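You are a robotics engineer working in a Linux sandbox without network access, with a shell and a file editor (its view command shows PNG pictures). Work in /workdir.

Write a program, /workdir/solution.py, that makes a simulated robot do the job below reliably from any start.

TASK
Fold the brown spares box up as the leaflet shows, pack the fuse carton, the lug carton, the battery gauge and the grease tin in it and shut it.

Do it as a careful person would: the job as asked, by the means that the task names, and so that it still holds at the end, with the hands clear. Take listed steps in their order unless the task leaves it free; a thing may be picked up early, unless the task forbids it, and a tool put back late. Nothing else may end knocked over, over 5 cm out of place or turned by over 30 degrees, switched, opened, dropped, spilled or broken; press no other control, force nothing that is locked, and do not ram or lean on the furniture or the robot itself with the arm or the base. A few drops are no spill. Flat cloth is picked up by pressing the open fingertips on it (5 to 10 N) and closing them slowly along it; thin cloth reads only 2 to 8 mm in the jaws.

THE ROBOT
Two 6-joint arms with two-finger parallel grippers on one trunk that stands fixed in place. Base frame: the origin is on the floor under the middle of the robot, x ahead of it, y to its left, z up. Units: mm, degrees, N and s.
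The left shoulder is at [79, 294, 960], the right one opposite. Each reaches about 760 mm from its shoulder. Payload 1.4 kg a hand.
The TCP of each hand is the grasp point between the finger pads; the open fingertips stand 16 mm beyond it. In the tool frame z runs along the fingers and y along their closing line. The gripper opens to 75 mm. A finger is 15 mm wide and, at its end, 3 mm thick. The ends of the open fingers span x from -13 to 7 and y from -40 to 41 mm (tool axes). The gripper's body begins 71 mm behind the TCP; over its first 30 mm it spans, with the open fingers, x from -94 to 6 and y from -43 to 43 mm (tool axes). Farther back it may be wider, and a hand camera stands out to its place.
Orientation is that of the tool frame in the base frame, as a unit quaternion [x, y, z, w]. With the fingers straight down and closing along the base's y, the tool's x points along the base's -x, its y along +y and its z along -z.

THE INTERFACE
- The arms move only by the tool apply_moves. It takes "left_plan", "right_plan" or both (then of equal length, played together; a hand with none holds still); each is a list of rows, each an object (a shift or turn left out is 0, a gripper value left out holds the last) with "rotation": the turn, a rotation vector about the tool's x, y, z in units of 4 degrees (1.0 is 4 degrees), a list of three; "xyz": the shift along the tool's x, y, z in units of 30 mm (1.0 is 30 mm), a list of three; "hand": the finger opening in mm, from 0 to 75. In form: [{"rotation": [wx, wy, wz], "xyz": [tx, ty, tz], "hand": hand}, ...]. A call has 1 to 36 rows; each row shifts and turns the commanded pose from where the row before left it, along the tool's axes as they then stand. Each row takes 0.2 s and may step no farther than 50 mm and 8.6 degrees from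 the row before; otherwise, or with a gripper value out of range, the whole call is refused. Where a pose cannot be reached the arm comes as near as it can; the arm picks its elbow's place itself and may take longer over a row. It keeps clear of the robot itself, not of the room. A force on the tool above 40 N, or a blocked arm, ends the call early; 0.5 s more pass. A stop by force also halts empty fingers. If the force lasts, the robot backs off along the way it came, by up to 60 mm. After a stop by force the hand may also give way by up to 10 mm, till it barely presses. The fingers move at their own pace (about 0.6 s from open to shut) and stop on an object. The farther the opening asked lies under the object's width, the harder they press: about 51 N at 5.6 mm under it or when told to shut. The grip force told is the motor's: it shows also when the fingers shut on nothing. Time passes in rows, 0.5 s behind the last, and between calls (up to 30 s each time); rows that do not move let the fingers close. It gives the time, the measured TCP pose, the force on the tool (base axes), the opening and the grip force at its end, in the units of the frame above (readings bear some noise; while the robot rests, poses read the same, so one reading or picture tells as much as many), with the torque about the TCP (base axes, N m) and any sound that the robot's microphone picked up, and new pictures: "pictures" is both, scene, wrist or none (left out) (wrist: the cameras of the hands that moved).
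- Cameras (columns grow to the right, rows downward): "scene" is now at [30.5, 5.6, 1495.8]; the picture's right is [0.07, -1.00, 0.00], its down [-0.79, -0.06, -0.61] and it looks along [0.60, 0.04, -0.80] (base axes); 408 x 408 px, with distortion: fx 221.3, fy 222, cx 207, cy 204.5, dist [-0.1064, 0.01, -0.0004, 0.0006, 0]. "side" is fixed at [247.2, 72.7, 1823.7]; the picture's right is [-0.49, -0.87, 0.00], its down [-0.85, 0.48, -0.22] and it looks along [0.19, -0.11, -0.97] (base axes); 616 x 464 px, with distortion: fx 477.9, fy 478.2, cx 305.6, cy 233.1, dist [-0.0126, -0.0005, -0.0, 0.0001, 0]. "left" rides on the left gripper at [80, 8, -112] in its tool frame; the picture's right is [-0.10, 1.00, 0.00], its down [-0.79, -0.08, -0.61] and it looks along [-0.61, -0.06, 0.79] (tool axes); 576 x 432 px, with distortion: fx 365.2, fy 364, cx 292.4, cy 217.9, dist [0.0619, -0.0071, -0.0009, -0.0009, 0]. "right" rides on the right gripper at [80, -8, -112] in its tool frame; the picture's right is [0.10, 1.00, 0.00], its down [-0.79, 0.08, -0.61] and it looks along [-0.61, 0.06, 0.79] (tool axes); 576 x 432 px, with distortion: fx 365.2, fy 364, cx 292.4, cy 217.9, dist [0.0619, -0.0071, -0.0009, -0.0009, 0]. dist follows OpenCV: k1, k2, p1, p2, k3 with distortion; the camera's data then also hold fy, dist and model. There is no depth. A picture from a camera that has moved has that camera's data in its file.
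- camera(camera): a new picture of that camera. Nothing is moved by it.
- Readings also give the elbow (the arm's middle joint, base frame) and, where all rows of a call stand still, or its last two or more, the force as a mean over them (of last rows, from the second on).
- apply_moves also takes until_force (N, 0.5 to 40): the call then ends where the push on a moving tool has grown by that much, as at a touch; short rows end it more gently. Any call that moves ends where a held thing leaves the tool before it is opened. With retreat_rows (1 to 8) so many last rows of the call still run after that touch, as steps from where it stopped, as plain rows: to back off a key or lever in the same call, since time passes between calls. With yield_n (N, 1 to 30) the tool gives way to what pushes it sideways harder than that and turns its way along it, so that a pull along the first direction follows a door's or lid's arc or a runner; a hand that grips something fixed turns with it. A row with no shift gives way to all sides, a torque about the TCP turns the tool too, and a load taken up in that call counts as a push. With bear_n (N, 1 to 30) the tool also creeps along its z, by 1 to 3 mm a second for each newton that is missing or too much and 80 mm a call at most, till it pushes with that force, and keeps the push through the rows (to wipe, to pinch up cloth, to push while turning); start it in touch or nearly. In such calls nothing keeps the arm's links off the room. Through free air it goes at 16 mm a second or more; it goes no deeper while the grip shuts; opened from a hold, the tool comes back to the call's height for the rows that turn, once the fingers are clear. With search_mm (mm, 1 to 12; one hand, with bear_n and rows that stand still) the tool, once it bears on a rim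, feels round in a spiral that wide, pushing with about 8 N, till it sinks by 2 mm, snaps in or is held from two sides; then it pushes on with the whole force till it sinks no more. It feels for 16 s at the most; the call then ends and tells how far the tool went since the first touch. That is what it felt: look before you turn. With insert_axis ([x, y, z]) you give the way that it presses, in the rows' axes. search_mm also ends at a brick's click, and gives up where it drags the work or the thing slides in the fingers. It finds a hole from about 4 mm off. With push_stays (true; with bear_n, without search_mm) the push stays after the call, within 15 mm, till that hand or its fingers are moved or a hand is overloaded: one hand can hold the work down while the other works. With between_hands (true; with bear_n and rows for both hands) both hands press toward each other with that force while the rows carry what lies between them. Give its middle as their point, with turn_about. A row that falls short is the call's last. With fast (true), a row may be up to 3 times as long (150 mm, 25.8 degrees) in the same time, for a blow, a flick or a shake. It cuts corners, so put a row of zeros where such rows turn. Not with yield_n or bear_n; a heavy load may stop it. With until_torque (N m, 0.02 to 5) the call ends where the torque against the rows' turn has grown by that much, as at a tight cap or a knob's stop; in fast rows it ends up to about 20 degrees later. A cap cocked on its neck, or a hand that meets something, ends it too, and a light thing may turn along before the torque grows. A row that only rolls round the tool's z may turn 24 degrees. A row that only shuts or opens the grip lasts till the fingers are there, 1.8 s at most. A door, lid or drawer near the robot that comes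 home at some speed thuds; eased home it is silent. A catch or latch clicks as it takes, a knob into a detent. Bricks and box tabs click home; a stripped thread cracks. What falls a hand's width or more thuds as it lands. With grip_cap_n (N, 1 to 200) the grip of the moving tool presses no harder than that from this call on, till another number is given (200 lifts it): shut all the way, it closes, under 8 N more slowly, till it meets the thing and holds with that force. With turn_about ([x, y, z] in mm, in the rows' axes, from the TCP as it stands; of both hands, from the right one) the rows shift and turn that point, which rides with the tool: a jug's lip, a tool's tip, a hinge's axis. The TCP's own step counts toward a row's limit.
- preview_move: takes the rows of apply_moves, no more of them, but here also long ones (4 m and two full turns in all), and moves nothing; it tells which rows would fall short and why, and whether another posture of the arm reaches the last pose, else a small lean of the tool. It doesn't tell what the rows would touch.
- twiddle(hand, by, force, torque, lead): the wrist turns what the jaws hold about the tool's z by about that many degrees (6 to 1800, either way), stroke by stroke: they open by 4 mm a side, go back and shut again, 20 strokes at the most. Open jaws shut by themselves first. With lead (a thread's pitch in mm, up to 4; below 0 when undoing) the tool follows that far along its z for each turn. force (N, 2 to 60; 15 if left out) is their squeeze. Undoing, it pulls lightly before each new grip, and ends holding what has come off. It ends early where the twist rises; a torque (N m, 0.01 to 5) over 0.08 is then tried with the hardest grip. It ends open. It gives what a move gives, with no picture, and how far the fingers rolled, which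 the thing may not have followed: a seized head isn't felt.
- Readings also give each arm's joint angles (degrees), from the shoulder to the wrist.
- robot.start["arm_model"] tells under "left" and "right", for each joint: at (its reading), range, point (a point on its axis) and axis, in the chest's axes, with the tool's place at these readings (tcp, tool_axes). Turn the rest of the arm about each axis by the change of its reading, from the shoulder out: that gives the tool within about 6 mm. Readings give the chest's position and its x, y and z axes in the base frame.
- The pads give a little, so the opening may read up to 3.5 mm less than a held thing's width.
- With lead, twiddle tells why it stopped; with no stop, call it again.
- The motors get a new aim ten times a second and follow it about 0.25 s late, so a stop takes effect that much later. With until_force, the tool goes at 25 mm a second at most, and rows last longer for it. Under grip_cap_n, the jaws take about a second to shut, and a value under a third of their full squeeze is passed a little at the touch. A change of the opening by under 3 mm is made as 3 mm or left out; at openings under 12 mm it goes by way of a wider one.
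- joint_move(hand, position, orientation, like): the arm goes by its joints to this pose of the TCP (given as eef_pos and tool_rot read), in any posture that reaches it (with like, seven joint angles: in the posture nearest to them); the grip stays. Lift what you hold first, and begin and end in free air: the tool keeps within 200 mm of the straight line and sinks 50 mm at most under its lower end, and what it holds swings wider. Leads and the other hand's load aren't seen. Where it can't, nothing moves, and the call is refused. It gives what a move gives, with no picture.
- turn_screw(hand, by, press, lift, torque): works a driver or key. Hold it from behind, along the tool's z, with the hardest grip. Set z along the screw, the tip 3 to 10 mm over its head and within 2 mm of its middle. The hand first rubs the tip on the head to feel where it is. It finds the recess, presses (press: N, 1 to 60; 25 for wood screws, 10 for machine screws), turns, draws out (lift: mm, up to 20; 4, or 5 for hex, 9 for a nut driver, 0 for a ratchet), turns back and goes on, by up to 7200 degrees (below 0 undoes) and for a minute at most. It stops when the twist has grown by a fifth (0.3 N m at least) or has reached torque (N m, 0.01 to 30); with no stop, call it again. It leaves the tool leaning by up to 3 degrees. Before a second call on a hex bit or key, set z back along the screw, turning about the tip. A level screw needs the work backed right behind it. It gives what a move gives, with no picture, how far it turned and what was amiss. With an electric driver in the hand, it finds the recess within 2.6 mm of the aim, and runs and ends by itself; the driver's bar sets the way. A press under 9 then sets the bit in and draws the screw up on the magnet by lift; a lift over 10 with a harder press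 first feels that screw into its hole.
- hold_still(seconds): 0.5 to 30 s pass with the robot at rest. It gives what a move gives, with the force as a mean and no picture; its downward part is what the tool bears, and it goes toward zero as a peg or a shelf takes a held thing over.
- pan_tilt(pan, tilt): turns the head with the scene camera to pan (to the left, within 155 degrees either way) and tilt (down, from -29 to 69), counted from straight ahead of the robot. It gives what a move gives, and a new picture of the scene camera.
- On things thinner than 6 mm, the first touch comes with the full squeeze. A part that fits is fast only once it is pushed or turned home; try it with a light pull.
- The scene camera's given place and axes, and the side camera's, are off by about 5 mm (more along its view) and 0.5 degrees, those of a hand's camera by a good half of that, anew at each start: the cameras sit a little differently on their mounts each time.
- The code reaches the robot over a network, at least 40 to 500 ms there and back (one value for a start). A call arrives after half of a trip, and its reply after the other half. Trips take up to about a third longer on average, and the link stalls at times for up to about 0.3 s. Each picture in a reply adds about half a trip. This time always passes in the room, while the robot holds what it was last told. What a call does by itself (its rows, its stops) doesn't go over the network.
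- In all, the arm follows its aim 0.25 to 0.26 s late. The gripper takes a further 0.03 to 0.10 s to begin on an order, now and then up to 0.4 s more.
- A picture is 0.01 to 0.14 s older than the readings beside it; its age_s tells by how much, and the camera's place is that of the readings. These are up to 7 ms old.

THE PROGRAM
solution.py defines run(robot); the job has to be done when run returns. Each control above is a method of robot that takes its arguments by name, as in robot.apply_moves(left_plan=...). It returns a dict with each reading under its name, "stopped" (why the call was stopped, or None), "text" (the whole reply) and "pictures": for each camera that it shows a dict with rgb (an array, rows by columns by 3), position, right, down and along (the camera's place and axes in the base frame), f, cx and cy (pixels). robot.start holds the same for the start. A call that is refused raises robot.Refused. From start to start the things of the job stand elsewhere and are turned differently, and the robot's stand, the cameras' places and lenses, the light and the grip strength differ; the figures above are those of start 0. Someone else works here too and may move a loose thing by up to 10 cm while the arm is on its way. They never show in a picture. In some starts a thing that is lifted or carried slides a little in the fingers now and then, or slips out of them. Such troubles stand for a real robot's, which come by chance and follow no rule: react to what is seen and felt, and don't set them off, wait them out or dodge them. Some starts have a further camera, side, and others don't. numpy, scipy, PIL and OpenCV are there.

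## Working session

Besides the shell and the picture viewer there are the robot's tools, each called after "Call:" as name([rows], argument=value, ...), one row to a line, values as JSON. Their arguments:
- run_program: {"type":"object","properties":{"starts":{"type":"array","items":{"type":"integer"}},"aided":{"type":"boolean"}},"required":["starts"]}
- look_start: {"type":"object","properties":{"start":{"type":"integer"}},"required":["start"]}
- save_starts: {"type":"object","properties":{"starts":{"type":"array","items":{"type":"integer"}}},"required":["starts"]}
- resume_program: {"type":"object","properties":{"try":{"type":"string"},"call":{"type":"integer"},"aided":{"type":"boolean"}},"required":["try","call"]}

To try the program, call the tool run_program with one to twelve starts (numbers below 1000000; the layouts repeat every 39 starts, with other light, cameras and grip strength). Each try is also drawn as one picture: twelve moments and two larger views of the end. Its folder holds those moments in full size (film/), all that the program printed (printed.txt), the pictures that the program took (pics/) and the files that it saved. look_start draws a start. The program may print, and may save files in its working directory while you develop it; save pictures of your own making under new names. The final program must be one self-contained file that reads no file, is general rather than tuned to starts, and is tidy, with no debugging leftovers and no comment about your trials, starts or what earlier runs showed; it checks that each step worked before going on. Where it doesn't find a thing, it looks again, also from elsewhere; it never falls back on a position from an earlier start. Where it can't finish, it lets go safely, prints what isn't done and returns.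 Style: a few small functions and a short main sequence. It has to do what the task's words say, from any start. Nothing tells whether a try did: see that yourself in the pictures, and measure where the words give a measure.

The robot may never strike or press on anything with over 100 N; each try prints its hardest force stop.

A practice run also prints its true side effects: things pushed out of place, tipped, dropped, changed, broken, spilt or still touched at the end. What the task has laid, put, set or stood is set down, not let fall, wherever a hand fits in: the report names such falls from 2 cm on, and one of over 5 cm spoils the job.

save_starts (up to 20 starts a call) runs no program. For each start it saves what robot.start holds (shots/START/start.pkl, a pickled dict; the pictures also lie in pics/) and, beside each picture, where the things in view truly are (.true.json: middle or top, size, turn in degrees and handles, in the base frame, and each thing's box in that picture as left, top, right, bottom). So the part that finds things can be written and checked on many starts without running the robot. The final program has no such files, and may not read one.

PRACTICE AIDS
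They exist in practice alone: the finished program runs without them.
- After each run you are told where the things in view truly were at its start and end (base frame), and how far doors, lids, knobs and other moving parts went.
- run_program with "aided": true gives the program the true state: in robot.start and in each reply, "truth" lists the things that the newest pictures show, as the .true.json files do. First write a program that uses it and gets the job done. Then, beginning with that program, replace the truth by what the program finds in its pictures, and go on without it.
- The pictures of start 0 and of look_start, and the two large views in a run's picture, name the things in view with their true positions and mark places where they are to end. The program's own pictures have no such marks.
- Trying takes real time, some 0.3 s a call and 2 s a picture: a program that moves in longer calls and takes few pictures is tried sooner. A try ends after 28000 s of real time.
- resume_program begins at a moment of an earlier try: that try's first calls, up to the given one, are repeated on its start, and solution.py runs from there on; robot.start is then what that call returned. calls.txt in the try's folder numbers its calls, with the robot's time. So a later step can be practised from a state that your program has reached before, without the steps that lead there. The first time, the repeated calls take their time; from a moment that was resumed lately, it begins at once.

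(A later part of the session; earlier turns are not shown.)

```bash
cd /workdir; cat src/d_see.py src/e_find.py
```

```text
# ---------------------------------------------------------------- pictures

SEEN_TIP = vec(5.7, 2, 16)


def sample(image, uv):
    """The image at these pixel places; not a number outside it."""
    if not uv.size:
        return np.zeros(uv.shape[:-1])
    flat = uv.astype(np.float32).reshape(-1, uv.shape[-2], 2)
    parts = [cv2.remap(image, u[..., 0], u[..., 1], cv2.INTER_LINEAR, borderMode=cv2.BORDER_CONSTANT,
                       borderValue=(np.nan,) * 4) for u in np.array_split(flat, len(flat) // 30000 + 1)]
    return np.concatenate(parts).reshape(uv.shape[:-1] + image.shape[2:])


def shoot(robot, camera):
    return robot.camera(camera=camera)['pictures'][camera]


class View:
    """A picture with its lens and its camera's pose (R, t) in the base frame."""
    table_edge = -np.inf

    def __init__(self, picture, gains=1):
        self.f = vec(picture['f'], picture.get('fy', picture['f']))
        self.c = vec(picture['cx'], picture['cy'])
        self.dist = vec(*picture.get('dist', [0] * 5))
        u, _, v = np.linalg.svd(np.array([picture['right'], picture['down'], picture['along']], float).T)
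        self.R, self.t = u @ v, vec(*picture['position'])
        self.rgb = cv2.GaussianBlur((picture['rgb'] * gains).astype(np.float32), (0, 0), .7)
        self.brown = (self.rgb[..., 0] - self.rgb[..., 2]) / (self.rgb.sum(2) + 30)
        self.shade = np.log(self.rgb.sum(2) + 30)

    def lens(self, Y):
        z = np.maximum(Y[..., 2], 1)
        x, y = Y[..., 0] / z, Y[..., 1] / z
        r2 = np.minimum(x * x + y * y, 2.5)
        k1, k2, p1, p2, k3 = self.dist
        g = 1 + r2 * (k1 + r2 * (k2 + r2 * k3))
        return np.stack([x * g + 2 * p1 * x * y + p2 * (r2 + 2 * x * x),
                         y * g + p1 * (r2 + 2 * y * y) + 2 * p2 * x * y], -1) * self.f + self.c

    def pixels(self, X):
        return self.lens((X - self.t) @ self.R)

    def rays(self, uv):
        K = np.array([[self.f[0], 0, self.c[0]], [0, self.f[1], self.c[1]], [0, 0, 1]])
        n = cv2.undistortPointsIter(np.array(uv, float).reshape(-1, 1, 2), K, self.dist, None, None, (3, 30, 1e-9))
        return np.c_[n[:, 0], np.ones(len(n))] @ self.R.T

    def on_level(self, uv, z):
        rays = self.rays(uv)
        return self.t + rays * ((z - self.t[2]) / rays[:, 2:])

    def hide(self, balls):
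        """Blank out what these balls cover."""
        depth, mask = (balls[:, :3] - self.t) @ self.R[:, 2], np.zeros(self.brown.shape, np.uint8)
        for (u, v), r, z in zip(self.pixels(balls[:, :3]), balls[:, 3], depth):
            if z > 40:
                cv2.circle(mask, (int(u), int(v)), int((1.2 * r + 10) * self.f[0] / z), 1, -1)
        self.rgb[mask > 0] = self.brown[mask > 0] = np.nan


class HandView(View):
    """A new picture of an arm's own camera, with the fingers masked."""

    def __init__(self, arm):
        super().__init__(shoot(arm.robot, arm.side), arm.gains)
        R = self.R @ arm.camera[0].T
        self.q = joints(ROOTS[arm.side], self.t - R @ arm.camera[1], R)
        self.arm, self.torque, self.slack, self.width = arm, arm.torque, arm.slack, arm.width
        self.place()
        R, t = self.mounted()
        hand = np.zeros(self.brown.shape, np.uint8)
        finger = np.array([(8, -2, 18), (8, 5, 18), (-12, -2, 18), (-12, 5, 18), (8, -2, -70), (8, 30, -70),
                           (-90, -2, -70), (-90, 15, -70)]) + vec(0, self.width / 2, 0)
        for part in (finger, finger * vec(1, -1, 1), np.array(list(itertools.product((8, -94), (-70, 70), (-66, -90))))):
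            cv2.fillConvexPoly(hand, cv2.convexHull(self.lens((part - t) @ R).astype(np.int32)), 1)
        self.brown[cv2.dilate(hand, np.ones((9, 9), np.uint8)) > 0] = np.nan

    def mounted(self):
        return turned(self.arm.mount[3:]) @ self.arm.camera[0], self.arm.camera[1] + self.arm.mount[:3]

    def modelled(self):
        p, R = chain(self.arm.root, self.q + self.arm.joint_error(self.q, self.torque, self.slack))[:2]
        Q, t = self.mounted()
        return R @ Q, p + R @ t

    def place(self):
        self.R, self.t = self.modelled()

    def tip_pixels(self):
        R, t = self.mounted()
        tip = SEEN_TIP + vec(0, self.width / 2, 0)
        return self.lens((np.array([tip, tip * vec(1, -1, 1)]) - t) @ R)


def rough_match(view, box, span=30, turn=8, step=3):
    """Shift and turn a view over the table until the flat blank's outline fits; gives the score."""
    xs, ys = np.arange(-220, 220, 1.5), np.arange(-260, 390, 1.5)
    grid = box.t + np.stack([*np.meshgrid(xs, ys), np.full((len(ys), len(xs)), 2.)], -1) @ box.R.T
    top = sample(view.brown, view.pixels(grid))
    top[(grid - view.t) @ view.R[:, 2] < 20] = np.nan
    top = cv2.GaussianBlur(np.nan_to_num(np.clip(top / .06, -1, 1)).astype(np.float32), (0, 0), 1)
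    rim = box.contours(view.t)[0] & (EDGE_PANEL > 0)
    P, out, eye = EDGE_AT[rim][::2, :2], EDGE_OUT[rim][::2, :2], (view.t - box.t) @ box.R
    d = np.arange(-span, span + .1, step)
    shifts, tried = np.stack(np.meshgrid(d, d), -1).reshape(-1, 1, 2), []
    for a in np.arange(-turn, turn + .1, 1.5):
        Q = turned(a * EZ)[:2, :2]
        inner, outer = (sample(top, ((P + k * out - eye[:2]) @ Q.T + eye[:2] + shifts - (xs[0], ys[0])) / 1.5)
                        for k in (-3, 3))
        score = np.nansum(np.minimum(inner, -outer).clip(-.5, 1) - .5 * (-inner).clip(0, 1), 1)
        score -= .03 * np.hypot(*shifts[:, 0].T) + .1 * abs(a)
        tried.append((score.max(), a, *shifts[score.argmax(), 0]))
    score, a, dx, dy = max(tried)
    view.R, view.t = turned(-a * EZ) @ view.R, view.t - turned(-a * EZ) @ box.way(dx, dy)
    return score


class Edges:
    """Where the box's edges are found in a view, within a reach (pixels) of where they should be."""

    def __init__(self, view, box, reach, skip=()):
        P, out, normal = box.edges()
        clear, over = box.contours(view.t, view.table_edge)
        wanted = np.array([not set(skip) & set(lineage(name)) for name in PANELS])[EDGE_PANEL]
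        index = np.nonzero((clear | over) & wanted & ((P - view.t) @ view.R[:, 2] > 30))[0]
        P, out, normal, clear = P[index], out[index], normal[index], clear[index]
        face = -HALF * np.sign(dot(view.t - P, normal) * dot(view.t - P, out))[:, None]
        uv, along, outward = view.pixels(P + normal * face + np.stack([0 * out, cross(out, normal), out]))
        n = unit((along - uv)[:, ::-1] * (1, -1))
        n *= np.sign(dot(outward - uv, n))[:, None]
        s = np.arange(-reach - 3, reach + 3.1)
        brown, shade = (sample(image, uv[:, None] + s[:, None] * n[:, None]) for image in (view.brown, view.shade))
        inner, outer, s = (brown[:, :-6] + brown[:, 1:-5]) / 2, (brown[:, 6:] + brown[:, 5:-1]) / 2, s[3:-3]
        drop = np.where(clear[:, None], (outer < .02) * (brown[:, 2:-4] - brown[:, 4:-2]) / .04,
                        abs(shade[:, 2:-4] - shade[:, 4:-2]) / .12)
        drop = np.nan_to_num(drop * (inner > .04))
        k, i = (drop * (1 - .3 * (s / reach) ** 2)).argmax(1), np.arange(len(P))
        good = (drop[i, k] > 1) & (k > 0) & (k < len(s) - 1)
        k = k.clip(1, len(s) - 2)
        a, b, c = drop[i, k - 1], drop[i, k], drop[i, k + 1]
        off = s[k] + np.clip((a - c) / (2 * (a - 2 * b + c) - 1e-9), -1, 1)
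        self.view, self.index, self.face, self.n = view, index[good], face[good], n[good]
        self.seen, self.weight = (uv + off[:, None] * n)[good], np.where(clear, 1, .4)[good]
        inner, outer = inner[:, reach], outer[:, reach]
        shown = np.isfinite(inner + outer)
        self.found, self.wrong = (good & clear).sum(), (~good & ((inner < -.04) | clear & (abs(outer - .2) < .12))).sum()
        merit = np.where(good, 1 - .5 * (off / reach) ** 2, -.3 - .7 * (inner < 0) - .3 * clear * (outer > .04))
        self.score = (merit * np.where(clear, 1, .6) * norm(along - uv) * norm(P - view.t) / view.f[0])[shown].sum()

    def misfit(self, edges):
        P, _, normal = (part[self.index] for part in edges)
        return dot(self.view.pixels(P + normal * self.face) - self.seen, self.n)


def fit_box(views, box, loose, slack, creases={}, reaches=(6, 4, 3, 3), skip=()):
    """Fit the box's place (loose: mm, degrees), some creases and the views' poses (slack) to the card's edges."""
    spread = np.r_[loose[0], loose, list(creases.values()), np.tile(np.repeat(slack, 3), len(views))]
    poses, x = [(view.R, view.t) for view in views], np.zeros(len(spread))

    def state(x):
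        place, angles, moves = np.split(x * spread, (3, 3 + len(creases)))
        for view, (R, t), move in zip(views, poses, moves.reshape(-1, 6)):
            view.R, view.t = turned(move[3:]) @ R, t + move[:3]
        return Box(*(box.place + place), {**box.angles, **{n: box.angles[n] + d for n, d in zip(creases, angles)}})

    def misfit(x):
        edges = state(x).edges()
        return np.concatenate([match.misfit(edges) for match in matches])
    for reach in reaches:
        guess = state(x)
        matches = [Edges(view, guess, reach, skip) for view in views]
        r = misfit(x)
        J = np.array([(misfit(x + e / 100) - r) * 100 for e in np.eye(len(x))]).T
        for _ in range(3):
            w = .25 * np.concatenate([match.weight for match in matches]) / (1 + (4 * r / reach) ** 2)
            H = J.T @ (J * w[:, None]) + np.eye(len(x))
            x = x - np.linalg.solve(H, J.T @ (w * r) + x)
            r = misfit(x)
    found = state(x)
    found.support, found.wrong = np.sum([(match.found, match.wrong) for match in matches], axis=0)
    found.doubt = np.linalg.inv(H) * np.outer(spread, spread)
    return found


def agrees(fit):
    return fit.wrong < 12 + .4 * fit.support


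def fingertips(views):
    """Where the two open fingers end in a hand's pictures, or None."""
    image, found = np.percentile([v.rgb.max(2) for v in views], 70, axis=0).astype(np.float32), []
    for u, v in views[0].tip_pixels().astype(int) - 30:
        patch = cv2.resize(image[v:v + 60, u:u + 60], None, fx=4, fy=4, interpolation=cv2.INTER_CUBIC)
        dark = patch < (np.percentile(patch, 2) + np.median(patch[:40])) / 2
        _, labels = cv2.connectedComponents(dark.astype(np.uint8))
        low = labels[-1][labels[-1] > 0]
        ys, xs = np.nonzero(labels == np.bincount(low).argmax()) if len(low) else ([0], [0])
        end = xs[ys < min(ys) + 12] if min(ys) > 4 else [0]
        if not 8 < np.ptp(end) < 44:
            return None
        found.append((u + (end.mean() + .5) / 4 - .5, v + ys.min() / 4 - .5))
    return np.array(found)
# ---------------------------------------------------------------- finding things in the head camera's picture

CELL = 4
GRID = np.stack(np.meshgrid(np.arange(0, 1100, CELL), np.arange(-800, 800, CELL), [TABLE], indexing='ij'), -1)[:, :, 0]


def white_balance(picture):
    """The gains that give the table its usual blue in a camera's picture."""
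    view = View(picture)
    seen = sample(view.rgb, view.pixels(GRID[90:160, 70:330])).reshape(-1, 3) + 1
    tint = seen[:, 0] / seen[:, 2]
    return vec(72, 90, 111) / np.median(seen[tint <= np.nanpercentile(tint, 50)], axis=0)


class Table:
    """The table's near edge and the leaflet that stands on it."""

    def __init__(self, view):
        blue = np.nan_to_num(sample(view.brown, view.pixels(GRID[:, 75:-75])) / -.08).clip(0, 1).mean(1)
        self.edge = GRID[2 + np.argmax(blue[4:150] - blue[:146]), 0, 0] + 10
        pale, along, found = np.log(view.rgb.min(2) + 5), np.arange(-400, 600, 10), []
        xs = self.edge + np.arange(270, 560, CELL)
        for angle in np.arange(-21, 21.1, 1.5):
            R = turned(angle * EZ)
            line = xs[:, None, None] * EX + along[:, None] * R[:, 1] + TABLE * EZ
            (p0, b0), (p1, b1), (_, b2) = ([sample(image, view.pixels(line + d * R[:, 0])) for image in (pale, view.brown)]
                                           for d in (-8, 10, 25))
            foot = np.nan_to_num(least((p1 - p0) / .7, 1.5 - abs(b1) / .07, 1.5 - abs(b2) / .07), nan=.2).clip(0, 1)
            score = cv2.blur(foot, (41, 1))
            i, j = np.unravel_index(score.argmax(), score.shape)
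            found.append((score[i, j], angle, *line[i, j]))
        self.score, angle, *foot = max(found)
        self.foot, self.R = np.array(foot), turned(angle * EZ)

    def leaflet_gap(self, balls):
        behind, along, up = np.moveaxis((balls[..., :3] - self.foot) @ self.R, -1, 0)
        return (-least(behind - .35 * up, 225 - abs(along), 290 - up) - balls[..., 3]).min(-1)

    def before_leaflet(self, points):
        """Which points of the table's top no part of the leaflet covers in the picture."""
        behind, along, _ = np.moveaxis((points - self.foot) @ self.R, -1, 0)
        return (points[..., 0] > self.edge) & (points[..., 0] < self.edge + 660) & (
            (behind < 0) | (abs(along) > 225 + .45 * behind))


def free_cells(view, table, items):
    """The cells with nothing round them but bare table and these items."""
    bare = (sample(view.brown, view.pixels(GRID)) < -.035) | (gap(with_radii(GRID, 10)[:, :, None], items) < 0)
    bare &= table.before_leaflet(GRID - 10 * EX)
    return cv2.blur(bare.astype(np.float32), (23, 23), borderType=cv2.BORDER_CONSTANT) > .985


def locate(view, table, guess, turns):
    """The box's rough place: where its outline, turned by one of these angles, best covers the brown."""
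    brown = np.nan_to_num(sample(view.brown, view.pixels(GRID)) / .06 - .5).clip(-1, 1)
    brown = np.where(table.before_leaflet(GRID), brown, np.minimum(brown, 0)).astype(np.float32)
    brown, half, found = np.pad(brown, 90), 90, []
    for turn in turns:
        box, shape = guess.moved(guess.x, guess.y, guess.yaw + turn), np.zeros((2 * half + 1,) * 2, np.uint8)
        for name in PANELS:
            ray = box.outline(name) - view.t
            seen = view.t + ray * (TABLE - view.t[2]) / ray[:, 2:] - box.t
            cv2.fillConvexPoly(shape, (seen[:, 1::-1] / CELL + half).round().astype(np.int32), 1)
        pattern = 2 * shape.astype(np.float32) - cv2.dilate(shape, np.ones((9, 9), np.uint8))
        score = cv2.matchTemplate(brown, pattern, cv2.TM_CCORR) / abs(pattern).sum()
        i, j = np.unravel_index(score.argmax(), score.shape)
        found.append((score[i, j], *GRID[i, j, :2], box.yaw))
    return guess.moved(*max(found)[1:])


def match(views, box, reach=4, skip=()):
    return sum(Edges(view, box, reach, skip).score for view in views)


def refolded(views, box, ranges):
    """The box with some creases at those angles of their ranges that match the views best."""
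    turns = [(name, None) for name in ranges] + [(PANELS[name][0], name) for name in ranges if PANELS[name][0] in ranges]
    for span in (150, 30, 10)[:1 + 2 * (len(turns) > 1)]:
        for name, child in turns:
            now, (low, high) = box.angles, np.clip(ranges[name], -3 - 45 * ('ear' in title(name)), 112)
            changes = [d for d in range(-span, span + 1, 5) if low < now[name] + d < high]
            tried = [(d, box.bent({name: now[name] + d, **({child: now[child] - d} if child else {})})) for d in changes]
            box = max(tried, key=lambda option: match(views, option[1]) - .1 * abs(option[0]), default=(0, box))[1]
    return box


def settled(views, guess, skip):
    views = list(map(copy, views))
    box = fit_box(views, guess, (10, 3), (1, .2), reaches=(16, 10, 6, 4, 3), skip=skip)
    return match(views, box, 3, skip), box, views


def find_box(views, table, guess, before):
    """The box in these views (the head's first), or None; before holds the earlier angles of the creases in doubt."""
    for span in (21, 180):
        rough = locate(views[0], table, guess, range(-span, span + 1, 3))
        _, box, seen = max((settled(views, start, before) for start in (guess, rough)), key=lambda option: option[0])
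        ranges = {name: np.sort((angle, guess.angles[name])) + vec(-span, span + 14) for name, angle in before.items()}
        box = max((refolded(seen, start, ranges) for start in (box, box.bent(before))[:1 + (len(before) > 1)]),
                  key=partial(match, seen))
        limbs = {lineage(name)[-2] for name in before}
        raised = {name: angle for name, angle in box.angles.items() if abs(angle) > 3}
        box = fit_box(seen, box, (3, 1), (1, .2), {n: 3 for n in {**raised, **before} if limbs & set(lineage(n))})
        if agrees(box):
            return box
        before = {**{name: guess.angles[name] for name in raised}, **before}
```

```bash
cd /workdir; cat src/f_plan.py src/g_move.py src/h_cal.py
```

```text
# ---------------------------------------------------------------- planning: which arm, which way, and where the box has to lie

PRESS_TILTS, PRESS_TURNS = map(np.array, zip(*(
    (tilt, frame(turned(az * EZ) @ vec(sind(tilt), 0, -cosd(tilt)), turned(roll * EZ) @ EX))
    for tilt in (0, 15, 30, 45) for az in range(0, 360, 45 if tilt else 360) for roll in range(0, 360, 45))))
ENOUGH, AMPLE = 5, 18


class Task:
    """One thing to do to the box. Its ways are (cost, way); path gives a way's key steps; result, the angles after it.

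    It builds on the tasks in after, and merely lets those in behind go first."""
    touches, after, behind, hold, held, result, tried, tries, finished = (), (), (), 0, None, {}, (), 4, False

    def ready(self):
        return all(task.finished for task in (*self.after, *self.behind))

    def costs(self):
        """What each arm and way costs; one that was tried before costs more."""
        return np.array([[cost + 4 * self.tried.count((i, k)) for k, (cost, _) in enumerate(self.ways)] for i in (0, 1)])

    def swept(self, box):
        """The box as it comes nearest to the hand that holds it down."""
        return box

    def limits(self, world, places):
        """The most room that each place, arm and way can have, for the sake of what else is to be done."""
        return 30

    def footing(self, way):
        """Points of the box frame that have to lie on the table."""
        return [(0, 0)]


def arm_room(world, arm, steps, hand=HAND_OUTLINE, items=None):
    """How far an arm keeps from its joints' limits, its trunk, the other arm and the things on the table at each step."""
    balls, items = arm.balls(steps, hand), world.item_balls() if items is None else items
    low = np.where(balls[..., 3] > 14, balls[..., 2] - balls[..., 3] - (balls[..., 3] > 25) * 15, np.inf).min(-1)
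    aims, spring = arm.aims(steps), arm.load(steps) / STIFFNESS
    give = norm(chain(arm.root, arm.angles(steps) + spring)[0] - steps.p)
    return least(2 * joint_margin(aims) + 2, 2 * joint_margin(aims - spring) + 4, (118 - give) / 2.5, trunk_gap(balls) - 18,
                 trunk_gap(arm_balls(chain(ROOTS[arm.side], aims), steps.opening, hand)) - 12,
                 3 * (low - TABLE) + 3, world.table.leaflet_gap(balls) - 10, 2 * gap(balls, items) + 10,
                 gap(balls, world.other(arm).parked) - 30, 30)


def placed(places, points, free=False):
    """Box frame points, or free vectors, for each of many places (x, y, yaw) of the box."""
    moved = np.einsum('pij,...j->p...i', turned(places[:, 2:] * EZ), points)
    return moved if free else moved + (places * (1, 1, 0)).reshape((-1,) + (1,) * (points.ndim - 1) + (3,))


def unplaced(places, balls):
    """Each place's set of balls in the frame of the box that lies there."""
    return with_radii((balls[..., :3] - (places * (1, 1, 0))[:, None]) @ turned(places[:, 2:] * EZ), balls[..., 3])


def way_rooms(world, task, places):
    """The room that each place, arm and way leaves for a task."""
    box, ready = world.box.moved(0, 0, 0), task.ready()
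    steps = stack([stack(task.path(box, way)) for _, way in task.ways])
    fixed = 3 * box.gap(hand_balls(*steps.parts[:3]), task.touches).min(-1) + 12 if ready else 30
    footing = placed(places, np.array([[(x, y, 0) for x, y in task.footing(way)] for _, way in task.ways]))
    fixed = np.minimum(fixed, footing[..., 0].min(-1) - world.table.edge)
    steps = Step(placed(places, steps.p), placed(places, steps.R.swapaxes(-1, -2), True).swapaxes(-1, -2),
                 np.broadcast_to(steps.opening, (len(places),) + steps.opening.shape),
                 placed(places, steps.force, True), placed(places, steps.moment, True))
    rooms = np.full((len(places), 2, len(task.ways)), -99.)
    for i, arm in enumerate(world.arms):
        near = np.nonzero((fixed > 0) & (joint_margin(arm.angles(steps)).min(-1) > -3))
        if len(near[0]):
            wrist = arm.balls(steps[near], HAND_OUTLINE)[:, :, len(HAND_OUTLINE):].reshape(len(near[0]), -1, 4)
            rooms[:, i][near] = least(fixed[near], arm_room(world, arm, steps[near]).min(-1),
                                      2 * box.gap(unplaced(places[near[0]], wrist), box.flat()))
    return np.minimum(rooms, task.limits(world, places))


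def presses(world, arm, box, tips, force, items=None):
    """Steps with which a shut hand can press on these points, their room and their cost."""
    spot, turn = np.indices((len(tips), len(PRESS_TURNS))).reshape(2, -1)
    R, force = PRESS_TURNS[turn], np.tile(-force * EZ, (len(spot), 1))
    steps = Step(tips[spot] - R @ TIP, R, 0. * spot, force, cross(R @ TIP, force) / 1000)
    near = (joint_margin(arm.angles(steps)) > 0) & (tips[spot, 0] > world.table.edge + 12)
    steps, cost = steps[near], (.15 * PRESS_TILTS[turn] + .5 * spot)[near]
    return steps, least(arm_room(world, arm, steps, items=items), arm_room(world, arm, steps.but(60 * EZ), items=items),
                        2 * box.gap(arm.balls(steps)[:, ::2], box.flat())), cost


def apart(arm, steps, other, other_steps):
    """The room between two arms, as they stand and as they are aimed."""
    return np.minimum(gap(arm.balls(steps), other.balls(other_steps)) - 12,
                      gap(arm.aimed_balls(steps), other.aimed_balls(other_steps)) - 20)


def best_hold(world, box, task, arm, way):
    """The best step for the other hand to hold the box down with, and its room."""
    holder, path = world.other(arm), stack(task.path(box, way)[:task.held])
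    swept = task.swept(box)
    steps, room, cost = presses(world, holder, swept, box.spots(task.holds(box, way)), task.hold)
    room = np.minimum(room, gap(holder.balls(steps, HAND_OUTLINE), arm.balls(path, HAND_OUTLINE)) - 25)
    best = np.argsort(cost - room)[:25]
    if not len(best):
        return None, -99
    room = least(room[best], apart(holder, steps[best], arm, path), 2 * swept.gap(holder.balls(steps[best]), box.flat()))
    if task.held:
        room = least(room, *(apart(holder, steps[best].back(d), arm, path[-1:]) for d in (0, 55)))
    k = np.argmax(room - cost[best] * (room > ENOUGH))
    return steps[best[k]], room[k]


def best_plan(world, box, task, need):
    """The numbers of the arm and the way, and the other hand's hold, to do a task where this box lies; or None."""
    rooms = way_rooms(world, task, vec(*box.place)[None])[0]
    order = np.argsort((task.costs() - rooms).ravel())
    for i, k in [ik for ik in zip(*np.unravel_index(order, rooms.shape)) if rooms[ik] >= need][:4]:
        hold, room = best_hold(world, box, task, world.arms[i], task.ways[k][1]) if task.hold else (None, need)
        if room >= need:
            return i, k, hold


def lying_room(world, places):
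    """For places of the box: the room to the leaflet, to the table's edge and the trunk, and to each loose item."""
    box = world.box.moved(0, 0, 0)
    corners = placed(places, box.corners())
    weight = placed(places, np.average([box.outline(n).mean(0) for n in PANELS], 0, [AREAS[n] for n in PANELS]))
    firm = least(weight[:, 0] - 45, places[:, 0] - 55) - world.table.edge
    clear = np.minimum(norm(corners[..., :2]).min(-1) - 130, trunk_gap(with_radii(corners, 20)))
    return (world.table.leaflet_gap(with_radii(corners, 25)), np.minimum(firm, clear),
            box.gap(unplaced(places, world.item_balls())[:, :, None]))


def slide_length(start, places):
    change = places - start
    return np.hypot(norm(change[..., :2]), 4 * wrap(change[..., 2]))


def open_places(world):
    """Places where the box can lie, and how many ways each leaves to take it by a side."""
    box, edge, shift = world.box, world.table.edge, world.rng.uniform(0, 1, 2) * (20, 40)
    places = np.array(list(itertools.product(np.arange(max(edge + 55, 250), min(edge + 340, 620), 20) + shift[0],
                                             np.arange(-320, 300, 40) + shift[1],
                                             box.yaw + (np.arange(0, 360, 15) if handles(box) else ZERO[:1]))))
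    places = places[np.minimum(*lying_room(world, places)[:2]) > 0]
    grips = [(way_rooms(world, handle, places) > ENOUGH + 6).sum((1, 2)) for handle in handles(box)]
    grips = sum(grips) if grips else np.full(len(places), 9)
    return places[grips > 0], grips[grips > 0]


class Routes:
    """The shortest ways to slide the box to the open places, round loose items where that can be done."""

    def __init__(self, world):
        places, grips = open_places(world)
        self.places = np.vstack([world.box.place, *world.heading, places])
        steps, self.items = slide_length(self.places[:, None], self.places), lying_room(world, self.places)[2]
        tolls = 4 * (self.items < 0).sum(1) + np.r_[[1] * (1 + len(world.heading)), 1 + 3 / grips]
        near = steps < 95
        near[0] = steps[0] < np.sort(steps[0])[:8][-1] + 40
        self.far, self.previous = dijkstra((steps + 1) * tolls * near, indices=0, return_predecessors=True)

    def path(self, k):
        """The box's places on the way to the k-th."""
        stops = [k]
        while stops[-1] > 0:
            stops.append(self.previous[stops[-1]])
        stops = self.places[stops[::-1]]
        stops[:, 2] = np.unwrap(stops[:, 2], period=360)
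        gone = np.r_[0, slide_length(stops[:-1], stops[1:]).cumsum()]
        path = np.transpose([np.interp(np.linspace(0, gone[-1], int(gone[-1] / 35) + 3), gone, part) for part in stops.T])
        for _ in range(2):
            path[1:-1] = (path[:-2] + path[1:-1] + path[2:]) / 3
        return path


def good_places(world, tasks, routes):
    """The numbers of the places where a task that is due can be done, those that suit most tasks first."""
    box, places = world.box, routes.places
    rooms = np.array([way_rooms(world, task, places).max((1, 2)) for task in tasks])
    ready = np.array([task.ready() for task in tasks])
    score = np.where(ready, 1, .4) @ np.interp(rooms, (ENOUGH, AMPLE, 30), (0, 1, 1.1))
    score -= 1.2 * (routes.items < 40).sum(1) + np.minimum(routes.far, 9000) / 650
    for need, count in ((AMPLE, 25), (ENOUGH + 4, 120)):
        fresh = (rooms[ready] >= need).any(0) & (routes.far > 0) & (routes.far < np.inf)
        for _ in range(min(count, fresh.sum())):
            k = np.argmax(score + 99 * fresh)
            if fresh[k] and any(best_plan(world, box.moved(*places[k]), task, need * .7)
                                for task, room in zip(tasks, rooms[:, k]) if room >= need and task.ready()):
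                yield k
                fresh &= slide_length(places[k], places) > 110
            fresh[k] = False
# ---------------------------------------------------------------- moving the arms and the box

def route(world, arm, goal, wide):
    """Steps through free air to a goal, keeping wider of the box by so much."""
    other, start, end = world.other(arm), arm.angles(arm.step), arm.angles(goal)
    others = np.vstack([other.balls(other.step), other.aimed_balls(other.step)])
    count = int(abs((end - start) * vec(1, 1, 1, .5, .5, .4)).max() / 4) + 3
    s, rng, best = np.linspace(0, 1, count)[:, None], np.random.default_rng(0), (-99, None)
    for tries, spread in ((1, 0), (30, .6), (40, 1.2), (60, 2.2)):
        bends = spread * rng.normal(size=(2, tries, 1, 6)) * vec(8, 8, 8, 12, 12, 25)
        q = start + s * (end - start) + sind(180 * s) * (bends[0] + spread * vec(0, -8, -4, 10, 0, 0))
        q += sind(360 * s) * bends[1] / 2
        openings = np.tile(arm.step.opening + s[:, 0] * (goal.opening - arm.step.opening), (tries, 1))
        steps = Step(*chain(arm.root, q)[:2], openings, 0 * q[..., :3], 0 * q[..., :3])
        balls = arm.balls(steps)
        room = least(arm_room(world, arm, steps, HAND), gap(balls, others) - 20, world.box.gap(balls) - 5 - wide,
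                     (balls[..., 2] - balls[..., 3]).min(-1) - TABLE - 20 - wide)
        spare = room.min(1) - min(12, room[0, 0] - 2, room[0, -1] - 2)
        if spare.max() > best[0]:
            best = spare.max(), steps[spare.argmax()]
        if best[0] >= 0:
            break
    if best[0] < -10:
        raise Trouble('there is no free way for the %s arm' % arm.side)
    return [best[1][i] for i in range(1, count)]


def travel(world, arm, goal, wide=0):
    arm.go(*route(world, arm, goal, wide), pace=32 - .5 * wide)


def approach(world, arm, goal, wide=0):
    """Travel to a place over the box; gives the box as the hand sees it from there."""
    travel(world, arm, goal, wide)
    return world.look(arm)


def park(world, *arms):
    """Bring arms out of the way, and the robot's aim for them back in step with ours."""
    for arm in arms:
        if norm(arm.step.p - arm.home.p) > 10:
            travel(world, arm, arm.home)
        if abs(arm.q - arm.wish).max() > 2:
            arm.read(arm.robot.joint_move(hand=arm.side, position=arm.sent[0].tolist(),
                                          orientation=Rotation.from_matrix(arm.sent[1]).as_quat().tolist()))


def press_down(world, arm, step):
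    """Bring a shut hand down on the card."""
    approach(world, arm, step.but(60 * EZ))
    arm.go(step.but(6 * EZ), pace=15)
    arm.go(step.but(), step, pace=4)


def lift_off(arm):
    arm.go(arm.step.but(), arm.step.but(60 * EZ), pace=10)
# ---------------------------------------------------------------- calibration on the flat blank

def viewpoints(world, arm, count, tries=5000):
    """Varied poses from which the hand's camera sees much of the blank's outline."""
    rng, box, P = np.random.default_rng(0), world.box, world.box.edges()[0][world.box.contours(ROOTS['left'])[0]][::2]
    R = turned(turned(rng.uniform(0, 360, (tries, 1)) * EZ)[..., 0] * rng.uniform(0, 42, (tries, 1))) @ DOWN
    R = R @ turned(rng.uniform(0, 360, (tries, 1)) * EZ)
    p = box.t + rng.uniform((-170, -210, 80), (170, 330, 160), (tries, 3)) @ box.R.T
    steps = Step(p, R, np.full(tries, 75.), 0 * p, 0 * p)
    steps = steps[arm_room(world, arm, steps) > 22]
    Y = (P - (steps.p + steps.R @ arm.camera[1])[:, None]) @ steps.R @ arm.camera[0]
    seen = (abs(Y[..., 0]) < .72 * Y[..., 2]) & (abs(Y[..., 1] + .3 * Y[..., 2]) < .25 * Y[..., 2]) & (Y[..., 2] < 380)
    balls, other = arm.balls(steps, HAND_OUTLINE), world.other(arm)
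    free = ((balls[..., 2] - balls[..., 3]).min(-1) > TABLE + 55) & (gap(balls, other.balls(other.step)) > 70)
    free &= box.gap(balls) > 50
    found = [k for k in np.nonzero(free & (seen.sum(1) > 35))[0] if np.linalg.eigvalsh(np.cov(P[seen[k], :2].T))[0] > 400]
    if len(found) < count:
        raise Trouble('the blank is out of reach')
    steps, merit = steps[found], seen[found].sum(1) / 5
    q = arm.angles(steps) * vec(2, 2, 2, 1, 1, .6)
    far, chosen = norm(q[:, None] - q), [merit.argmax()]
    while len(chosen) < count:
        chosen.append(np.argmax(far[chosen].min(0) + merit))
    order = [chosen.pop(0)]
    while chosen:
        order.append(chosen.pop(np.argmin(far[order[-1], chosen])))
    return [steps[k] for k in order]


def sighting(view, box, rough):
    """A view's true pose, found from the flat blank, with its weight matrix; None if too little fits."""
    view.place()
    if rough:
        rough_match(view, box)
    fit = fit_box([view], box, (0, 0), (15, 5), reaches=(14, 10, 6, 4, 3, 3))
    spread = fit.doubt[3:, 3:] + np.diag(np.repeat((.6, .15), 3) ** 2)
    return (view, view.R, view.t, np.linalg.cholesky(np.linalg.inv(spread)).T) if fit.support > 55 else None


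def adjust(arm, sightings, tips=None):
    """Fit an arm's joint offsets, give, camera mount and root to the sightings; gives the median misfit."""
    spread = np.r_[.7, 1, 1, 3, 3, 3, 0, .03, .05, .1, .1, 0, 3, 3, 3, .4, .4, .4, 12, 8, 5]

    def misfit(x):
        arm.offset, flex, arm.mount, shift = np.split(x * spread, (6, 12, 18))
        arm.flex, arm.root, r = FLEX + flex, ROOTS[arm.side] + shift, [x]
        for view, R, t, W in sightings:
            Q, p = view.modelled()
            r.append(W @ np.r_[p - t, turn_of(Q @ R.T)])
        if tips is not None:
            r.append((sightings[0][0].tip_pixels() - tips).ravel() / 1.2)
        return np.concatenate(r)
    x = least_squares(misfit, np.zeros(len(spread)), loss='soft_l1', f_scale=2, max_nfev=15).x
    return np.median(abs(misfit(x)[len(x):])) if sightings else np.inf


def calibrate(world, arm):
    """Learn where an arm truly is from its camera's views of the flat blank."""
    box, views, sightings, lags = world.box, [], [], []
    for step in viewpoints(world, arm, 12):
        try:
            travel(world, arm, step)
        except Trouble:
            continue
        views.append(HandView(arm))
        lags.append(arm.q - arm.wish + arm.droop)
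        arm.droop = np.mean(lags, axis=0)
        sightings += filter(None, [sighting(views[-1], box, rough=True)])
        adjust(arm, sightings)
        arm.step = Step(*chain(arm.root, arm.aim + arm.joint_error(arm.aim, 0, 0))[:2], 75)
    park(world, arm)
    for rough in (True, False):
        sightings = list(filter(None, (sighting(view, box, rough) for view in views)))
        misfit = adjust(arm, sightings, fingertips(views) if sightings else None)
    return misfit if len(sightings) > 5 else np.inf
```

```bash
cd /workdir; cat src/i_fold.py
```

```text
# ---------------------------------------------------------------- the folds

def crease_line(box, name, along):
    """A point of a panel's crease, the crease's axis, and the way out from it over the flat blank."""
    parent, hinge, axis, _ = PANELS[name]
    return box.at(*(hinge + along * axis), parent), box.way(*axis, parent), box.way(*cross(EZ, axis), parent)


def astride(out, outer, tilt, roll):
    """Fingers down and closing along out, with this finger outermost; tilted along the crease and rolled about it."""
    return turned(roll * cross(out, EZ)) @ turned(-tilt * out) @ frame(-EZ, outer * cross(EZ, out))


class Pinch(Task):
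    """Start a flat panel's fold: one fingertip presses beside the crease, the other's pad rolls the edge up."""
    inset, squeeze, press, roll, ease, learning, tries = 5, 20, 14, 49, 0, .8, 14

    def __init__(self, name, width, goal, shift, after=()):
        self.name, self.width, self.goal, self.after, self.result = name, width, goal, after, {name: goal}
        self.ways = [(.1 * abs(along), (along, outer)) for along in (0, shift, -shift) for outer in (1, -1)]
        self.touches = [n for n in PANELS if name in lineage(n)] + lineage(name)

    def __str__(self):
        return 'lifting the ' + title(self.name)

    def done(self, box):
        return box.angles[self.name] >= self.goal - self.ease * len(self.tried)

    def step(self, box, way, roll, opening, inset, lift=0, inner=0, outer=0, moment=0):
        along, finger = way
        point, axis, out = crease_line(box, self.name, along)
        tip = point - inset * out + (HALF + lift) * EZ
        step = with_tip(tip, astride(out, finger, 0, roll), opening, -finger)
        return step.pushing(-inner * EZ, tip, moment * axis).pushing(-outer * EZ, step.tip(finger))

    def hover(self, box, way):
        return self.step(box, way, -3, 75, 14, 60)

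    def path(self, box, way):
        return [self.hover(box, way), self.step(box, way, -4, self.width + self.inset + 4, self.inset, 0, self.press, 3),
                self.step(box, way, self.roll, self.width, 0, 0, self.press, 0, .25)]

    def footing(self, way):
        point, _, out = crease_line(Box(0, 0, 0), self.name, way[0])
        return [(point + d * out)[:2] for d in (-20, self.width + 10)]

    def do(self, world, arm, way, _):
        box = approach(world, arm, self.hover(world.box, way))
        rest, (point, axis, out) = box.angles[self.name], crease_line(box, self.name, way[0])
        first, span = self.inset + self.learning * arm.creep * (rest < 26), self.width * cosd(rest)
        opening, roll = span + first + 3.5, self.roll if rest < 26 else 30
        at, level, d, press = partial(self.step, box, way), -np.degrees(np.arcsin(3 / opening)), first, self.press

        def inset():
            return np.clip((point - arm.pose().tip(-way[1])) @ out, -5, 20)
        arm.go(at(level, opening, d, 30), at(level, opening, d, 8), pace=15)
        d += first - inset()
        arm.go(at(level, opening, d, 5), at(level, opening, d), at(level, opening, d, 0, press / 2, press / 2 - 1), pace=4)
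        level += turn_of(arm.pose().R @ arm.step.R.T) @ axis
        d, lift = inset(), (arm.pose().tip(-way[1]) - arm.step.tip(-way[1]))[2]
        arm.go(at(level, opening, d, lift, press - 1, 3), pace=4)
        arm.grip = self.squeeze
        arm.go(*[at(level, span - 1.5 + d, d, lift, press - 1, 3)] * 3, pace=3)
        d, width = inset(), arm.width
        if self.learning and rest < 10:
            arm.creep = np.clip(arm.creep + np.clip(span - 1.5 - width, -4, 6), -4, 12)
        arm.go(at(level + 2, width, d, lift, press, 0, .12), at(roll, width, d, lift, press, 0, .25), pace=80)
        print(' w%.0f>%.0f d%.0f>%.0f' % (width, arm.width, d, inset()), end='')
        d = inset()
        arm.go(at(roll / 2, arm.width, d, lift, 8), pace=25)
        arm.grip = 0
        arm.go(at(roll / 2, opening + 4, d, lift, 2), at(10, opening + 4, d, 20), pace=8)
        arm.go(self.hover(box, way), pace=20)


class TopPinch(Pinch):
    """The fingertip keeps off the narrow wall top, or the inner wall's crease would give; the hand rolls between the ears."""
    inset, squeeze, press, roll, ease, learning = 9, 15, 16, 42, .8, 0

    def __init__(self, ears, behind):
        super().__init__('top', 53.3, 17, 0, ears)
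        self.behind = behind
        self.ways, self.touches = [(0, (24, -1)), (0, (-24, 1))], self.touches + [ear.name for ear in ears]


class Twist(Task):
    """Take a panel by its faces and fold it far past square, since the card springs back."""

    def __init__(self, name, goal=0, after=()):
        self.name, self.goal, self.after, self.result = name, goal, after, {name: 87}
        self.touches = [n for n in PANELS if name in lineage(n)]

    def __str__(self):
        return 'folding the ' + title(self.name)

    def done(self, box):
        return box.angles[self.name] >= self.goal - 2.5 * len(self.tried)

    def step(self, box, way, angle, opening, back=0):
        tip, lean, finger = way
        box, z = box.bent({self.name: angle}), turned(lean * EZ) @ cross(PANELS[self.name][2], EZ)
        R = frame(box.way(*z, self.name), finger * box.way(*cross(EZ, z), self.name))
        return with_tip(box.at(*tip, HALF, self.name) - back * R[:, 2], R, opening)

    def check_grip(self, arm):
        arm.wait()
        if arm.width < .8:
            raise Trouble('the fingers missed the ' + title(self.name))


class Handle(Twist):
    """A raised panel that hinges on one lying on the table; pushing down on the crease keeps that one there."""

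    def __init__(self, name, goal=0, after=()):
        super().__init__(name, goal, after)
        _, hinge, axis, outline = PANELS[name]
        self.out = cross(EZ, axis)
        self.width = ((outline - hinge) @ self.out).max()
        depth = max(19, self.width - 27)
        self.ways = [(.1 * abs(lean) + .05 * abs(along), ((hinge + along * axis + depth * self.out)[:2], lean, finger))
                     for along in (0, 30, -30) for lean in (0, 15, -15, 30, -30, 45, -45) for finger in (1, -1)]

    def loaded(self, box, way, angle, moment=0, down=8):
        point, axis, _ = crease_line(box, self.name, 0)
        step = self.step(box, way, angle, 3)
        return step.pushing(-down * EZ, point + axis * ((step.tip() - point) @ axis), moment * axis)

    def path(self, box, way):
        return [self.step(box, way, 82, 55, 45), self.step(box, way, 82, 55), self.loaded(box, way, 87, 0, 3)]

    def footing(self, way):
        return [way[0] - 20 * self.out[:2]]

    def take(self, world, arm, way):
        box = approach(world, arm, self.step(world.box, way, 82, 55, 45))
        rest, out = box.angles[self.name], crease_line(box, self.name, 0)[2]
        shift = out * max(0, self.width * cosd(rest) - 21) - EZ * np.interp(rest, (35, 60), (7, 0))
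        arm.go(*(step.but(shift) for step in Handle.path(self, box, way)[:2]))
        arm.grip = 30
        arm.go(self.loaded(box, way, 87, 0, 3), pace=4)
        arm.grip = 200
        self.check_grip(arm)
        return box

    def leave(self, world, arm, way, box):
        arm.grip, world.box = 0, box
        arm.go(self.step(box, way, 89, 55))
        arm.go(self.step(box, way, 85, 55, 45))


class Wall(Handle):
    def __init__(self, name, goal, after, moment, seconds):
        super().__init__(name, goal, after)
        self.turns, self.seconds = ((120, .15), (135, .2), (148, .3), (155, moment)), seconds
        self.result.update({ear: -28 for ear in PANELS if PANELS[ear][0] == name})

    def path(self, box, way):
        return super().path(box, way)[::2] + [self.loaded(box, way, *turn) for turn in (self.turns[0], self.turns[-1])]

    def footing(self, way):
        return [way[0] - d * self.out[:2] for d in (10, 140)]

    def do(self, world, arm, way, _):
        box = self.take(world, arm, way)
        arm.go(*(self.loaded(box, way, *turn) for turn in self.turns), pace=8)
        world.robot.hold_still(seconds=self.seconds)
        arm.go(self.loaded(box, way, 120, 0, 5), self.loaded(box, way, 90, 0, 3))
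        self.leave(world, arm, way, box)


def best_tow(world, tips, shift, items=None):
    """The arm and its step to pull a thing along with a fingertip on one of these points."""
    found = []
    for arm in world.arms:
        steps, room, cost = presses(world, arm, world.box, tips, 7, items)
        room = least(room, *(arm_room(world, arm, steps.but(shift + up * EZ), items=items) for up in (0, 60)))
        found += [(room[k] - cost[k], arm, steps[k]) for k in np.argsort(cost - room)[:1] if room[k] > ENOUGH]
    return max(found, key=lambda option: option[0])[1:] if found else None


def tow(world, arm, step, shift):
    press_down(world, arm, step)
    arm.go(*(step.but(part * shift).pushing(step.force + 3.3 * unit(shift)) for part in (.1, 1)), pace=8)
    lift_off(arm)
    park(world, arm)


def handles(box):
    """The sides that stand high enough to be taken by their faces; the hand keeps off ears that are folded in."""
    found = [Handle(('side', s)) for s in (1, -1) if box.angles['side', s] >= 35]
    for handle in found:
        handle.touches = [name for name in handle.touches if name == handle.name or box.angles[name] < 45]
    return found


def slide(world, handle, arm, way, path):
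    """Slide the box along a path by a raised side; where it catches, draw it back and bear down harder, once."""
    world.before = {name: world.box.angles[name] for name in (handle.name, ('back ear', handle.name[1]))}
    box = handle.take(world, arm, way).bent({handle.name: max(45, world.before[handle.name])})
    boxes, k = [box.moved(*p) for p in path + np.linspace(vec(*box.place) - path[0], 0, len(path))], 0

    def follows(a, b, down):
        drag = (.3 + .5 * down + .3 * len(world.packed)) * unit(b.t - a.t)
        arm.go(handle.loaded(b, way, 89, 0, down).pushing(drag), pace=18)
        print(' s%.0f/%.0f' % (norm(arm.pose().tip() - arm.step.tip()), norm(turn_of(arm.pose().R @ arm.step.R.T))), end='')
        return norm(arm.pose().tip() - arm.step.tip()) < 27 and norm(turn_of(arm.pose().R @ arm.step.R.T)) < 9
    for down in (3, 6):
        while k + 1 < len(boxes) and follows(boxes[k], boxes[k + 1], down):
            k += 1
        if k + 1 < len(boxes):
            caught, k, world.heading = boxes[k + 1], max(k - 1, 0), []
            follows(caught, boxes[k], down)
    arm.go(handle.loaded(boxes[k], way, 89, 0, 1))
    handle.leave(world, arm, way, boxes[k])
    park(world, arm)


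def sliding(world, path):
    """A move that takes the box as far along a path as one grip allows, and that part of the path; or None."""
    found = []
    for handle in handles(world.box):
        rooms, costs = np.minimum.accumulate(way_rooms(world, handle, path)), handle.costs()
        found += [(n + (rooms[n, i, k] - costs[i, k]) / 50, partial(slide, world, handle, world.arms[i], handle.ways[k][1]), n)
                  for n, i, k in np.argwhere(rooms >= ENOUGH) if n > 1]
    if found:
        _, move, n = max(found, key=lambda option: option[0])
        return partial(move, path[:n + 1]), path[:n + 1]
    for n in range(len(path) - 1, 0, -2):
        shift = (path[n] - path[0]) * (1, 1, 0)
        straight = np.linspace(path[0], path[0] + shift, n + 1)
        room = np.minimum(*lying_room(world, straight)[:2])
        if norm(shift) > 20 and room[1:].min() > min(room[0], -15):
            grip = best_tow(world, world.box.spots([(0, 45), (30, 45), (-30, 45)]), shift)
            if grip:
                return partial(tow, world, *grip, shift), straight


class Ear(Twist):
    """An ear of a standing side, taken from above while the other hand holds the box down."""
    hold = 12

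    def __init__(self, name, goal, after):
        super().__init__(name, goal, after)
        self.s, self.f = name[1], PANELS[name][2][0]
        self.ways = [(.1 * abs(lean - 10) + 4 * (finger < 0),
                      (vec(138 - 16 * cosd(lean), 112 - 16 * sind(lean)) * (self.s, self.f),
                       self.s * self.f * (lean - 90), self.s * self.f * finger))
                     for finger, leans in ((1, (-15, 0, 15, 30, 45)), (-1, (15, 25, 35, 45))) for lean in leans]

    def path(self, box, way):
        if not self.ready():
            box = box.bent({('side', self.s): 88, self.name: -30})
        rest = box.angles[self.name]
        return [self.step(box, way, *at) for at in ((rest, 30, 40), (rest, 30), (.7 * rest + 46, 3),
                                                    (.3 * rest + 107, 3), (153, 3), (85, 20, 40))]

    def holds(self, box, way):
        return [(x, y) for y in (-self.f * 45, 110, 170, -100, 240) for x in (-60 * self.s, 0, 60 * self.s)
                if y > -70 or 'front' in box.flat()]

    def do(self, world, arm, way, hold):
        box = approach(world, arm, self.path(world.box, way)[0])
        rest, (point, axis, _) = box.angles[self.name], crease_line(box, self.name, 0)
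        lever = (point - hold.tip()) * (1, 1, 0)

        def turning(angle, moment):
            force = 1000 * moment * axis[2] * cross(lever, EZ) / (lever @ lever)
            return self.step(box, way, angle, 3).pushing(force, point, moment * axis)
        arm.go(*self.path(box, way)[:2])
        arm.grip = 200
        arm.go(turning(rest, 0))
        self.check_grip(arm)
        arm.go(*(turning(angle, .08) for angle in np.linspace(rest, 153, 14)[1:]), turning(153, .25), pace=10)
        world.robot.hold_still(seconds=10)
        arm.go(*(turning(angle, 0) for angle in (136, 119, 102, 85)))
        arm.grip = 0
        arm.go(self.step(box, way, 85, 20))
        arm.go(self.step(box, way, 85, 20, 40))
```

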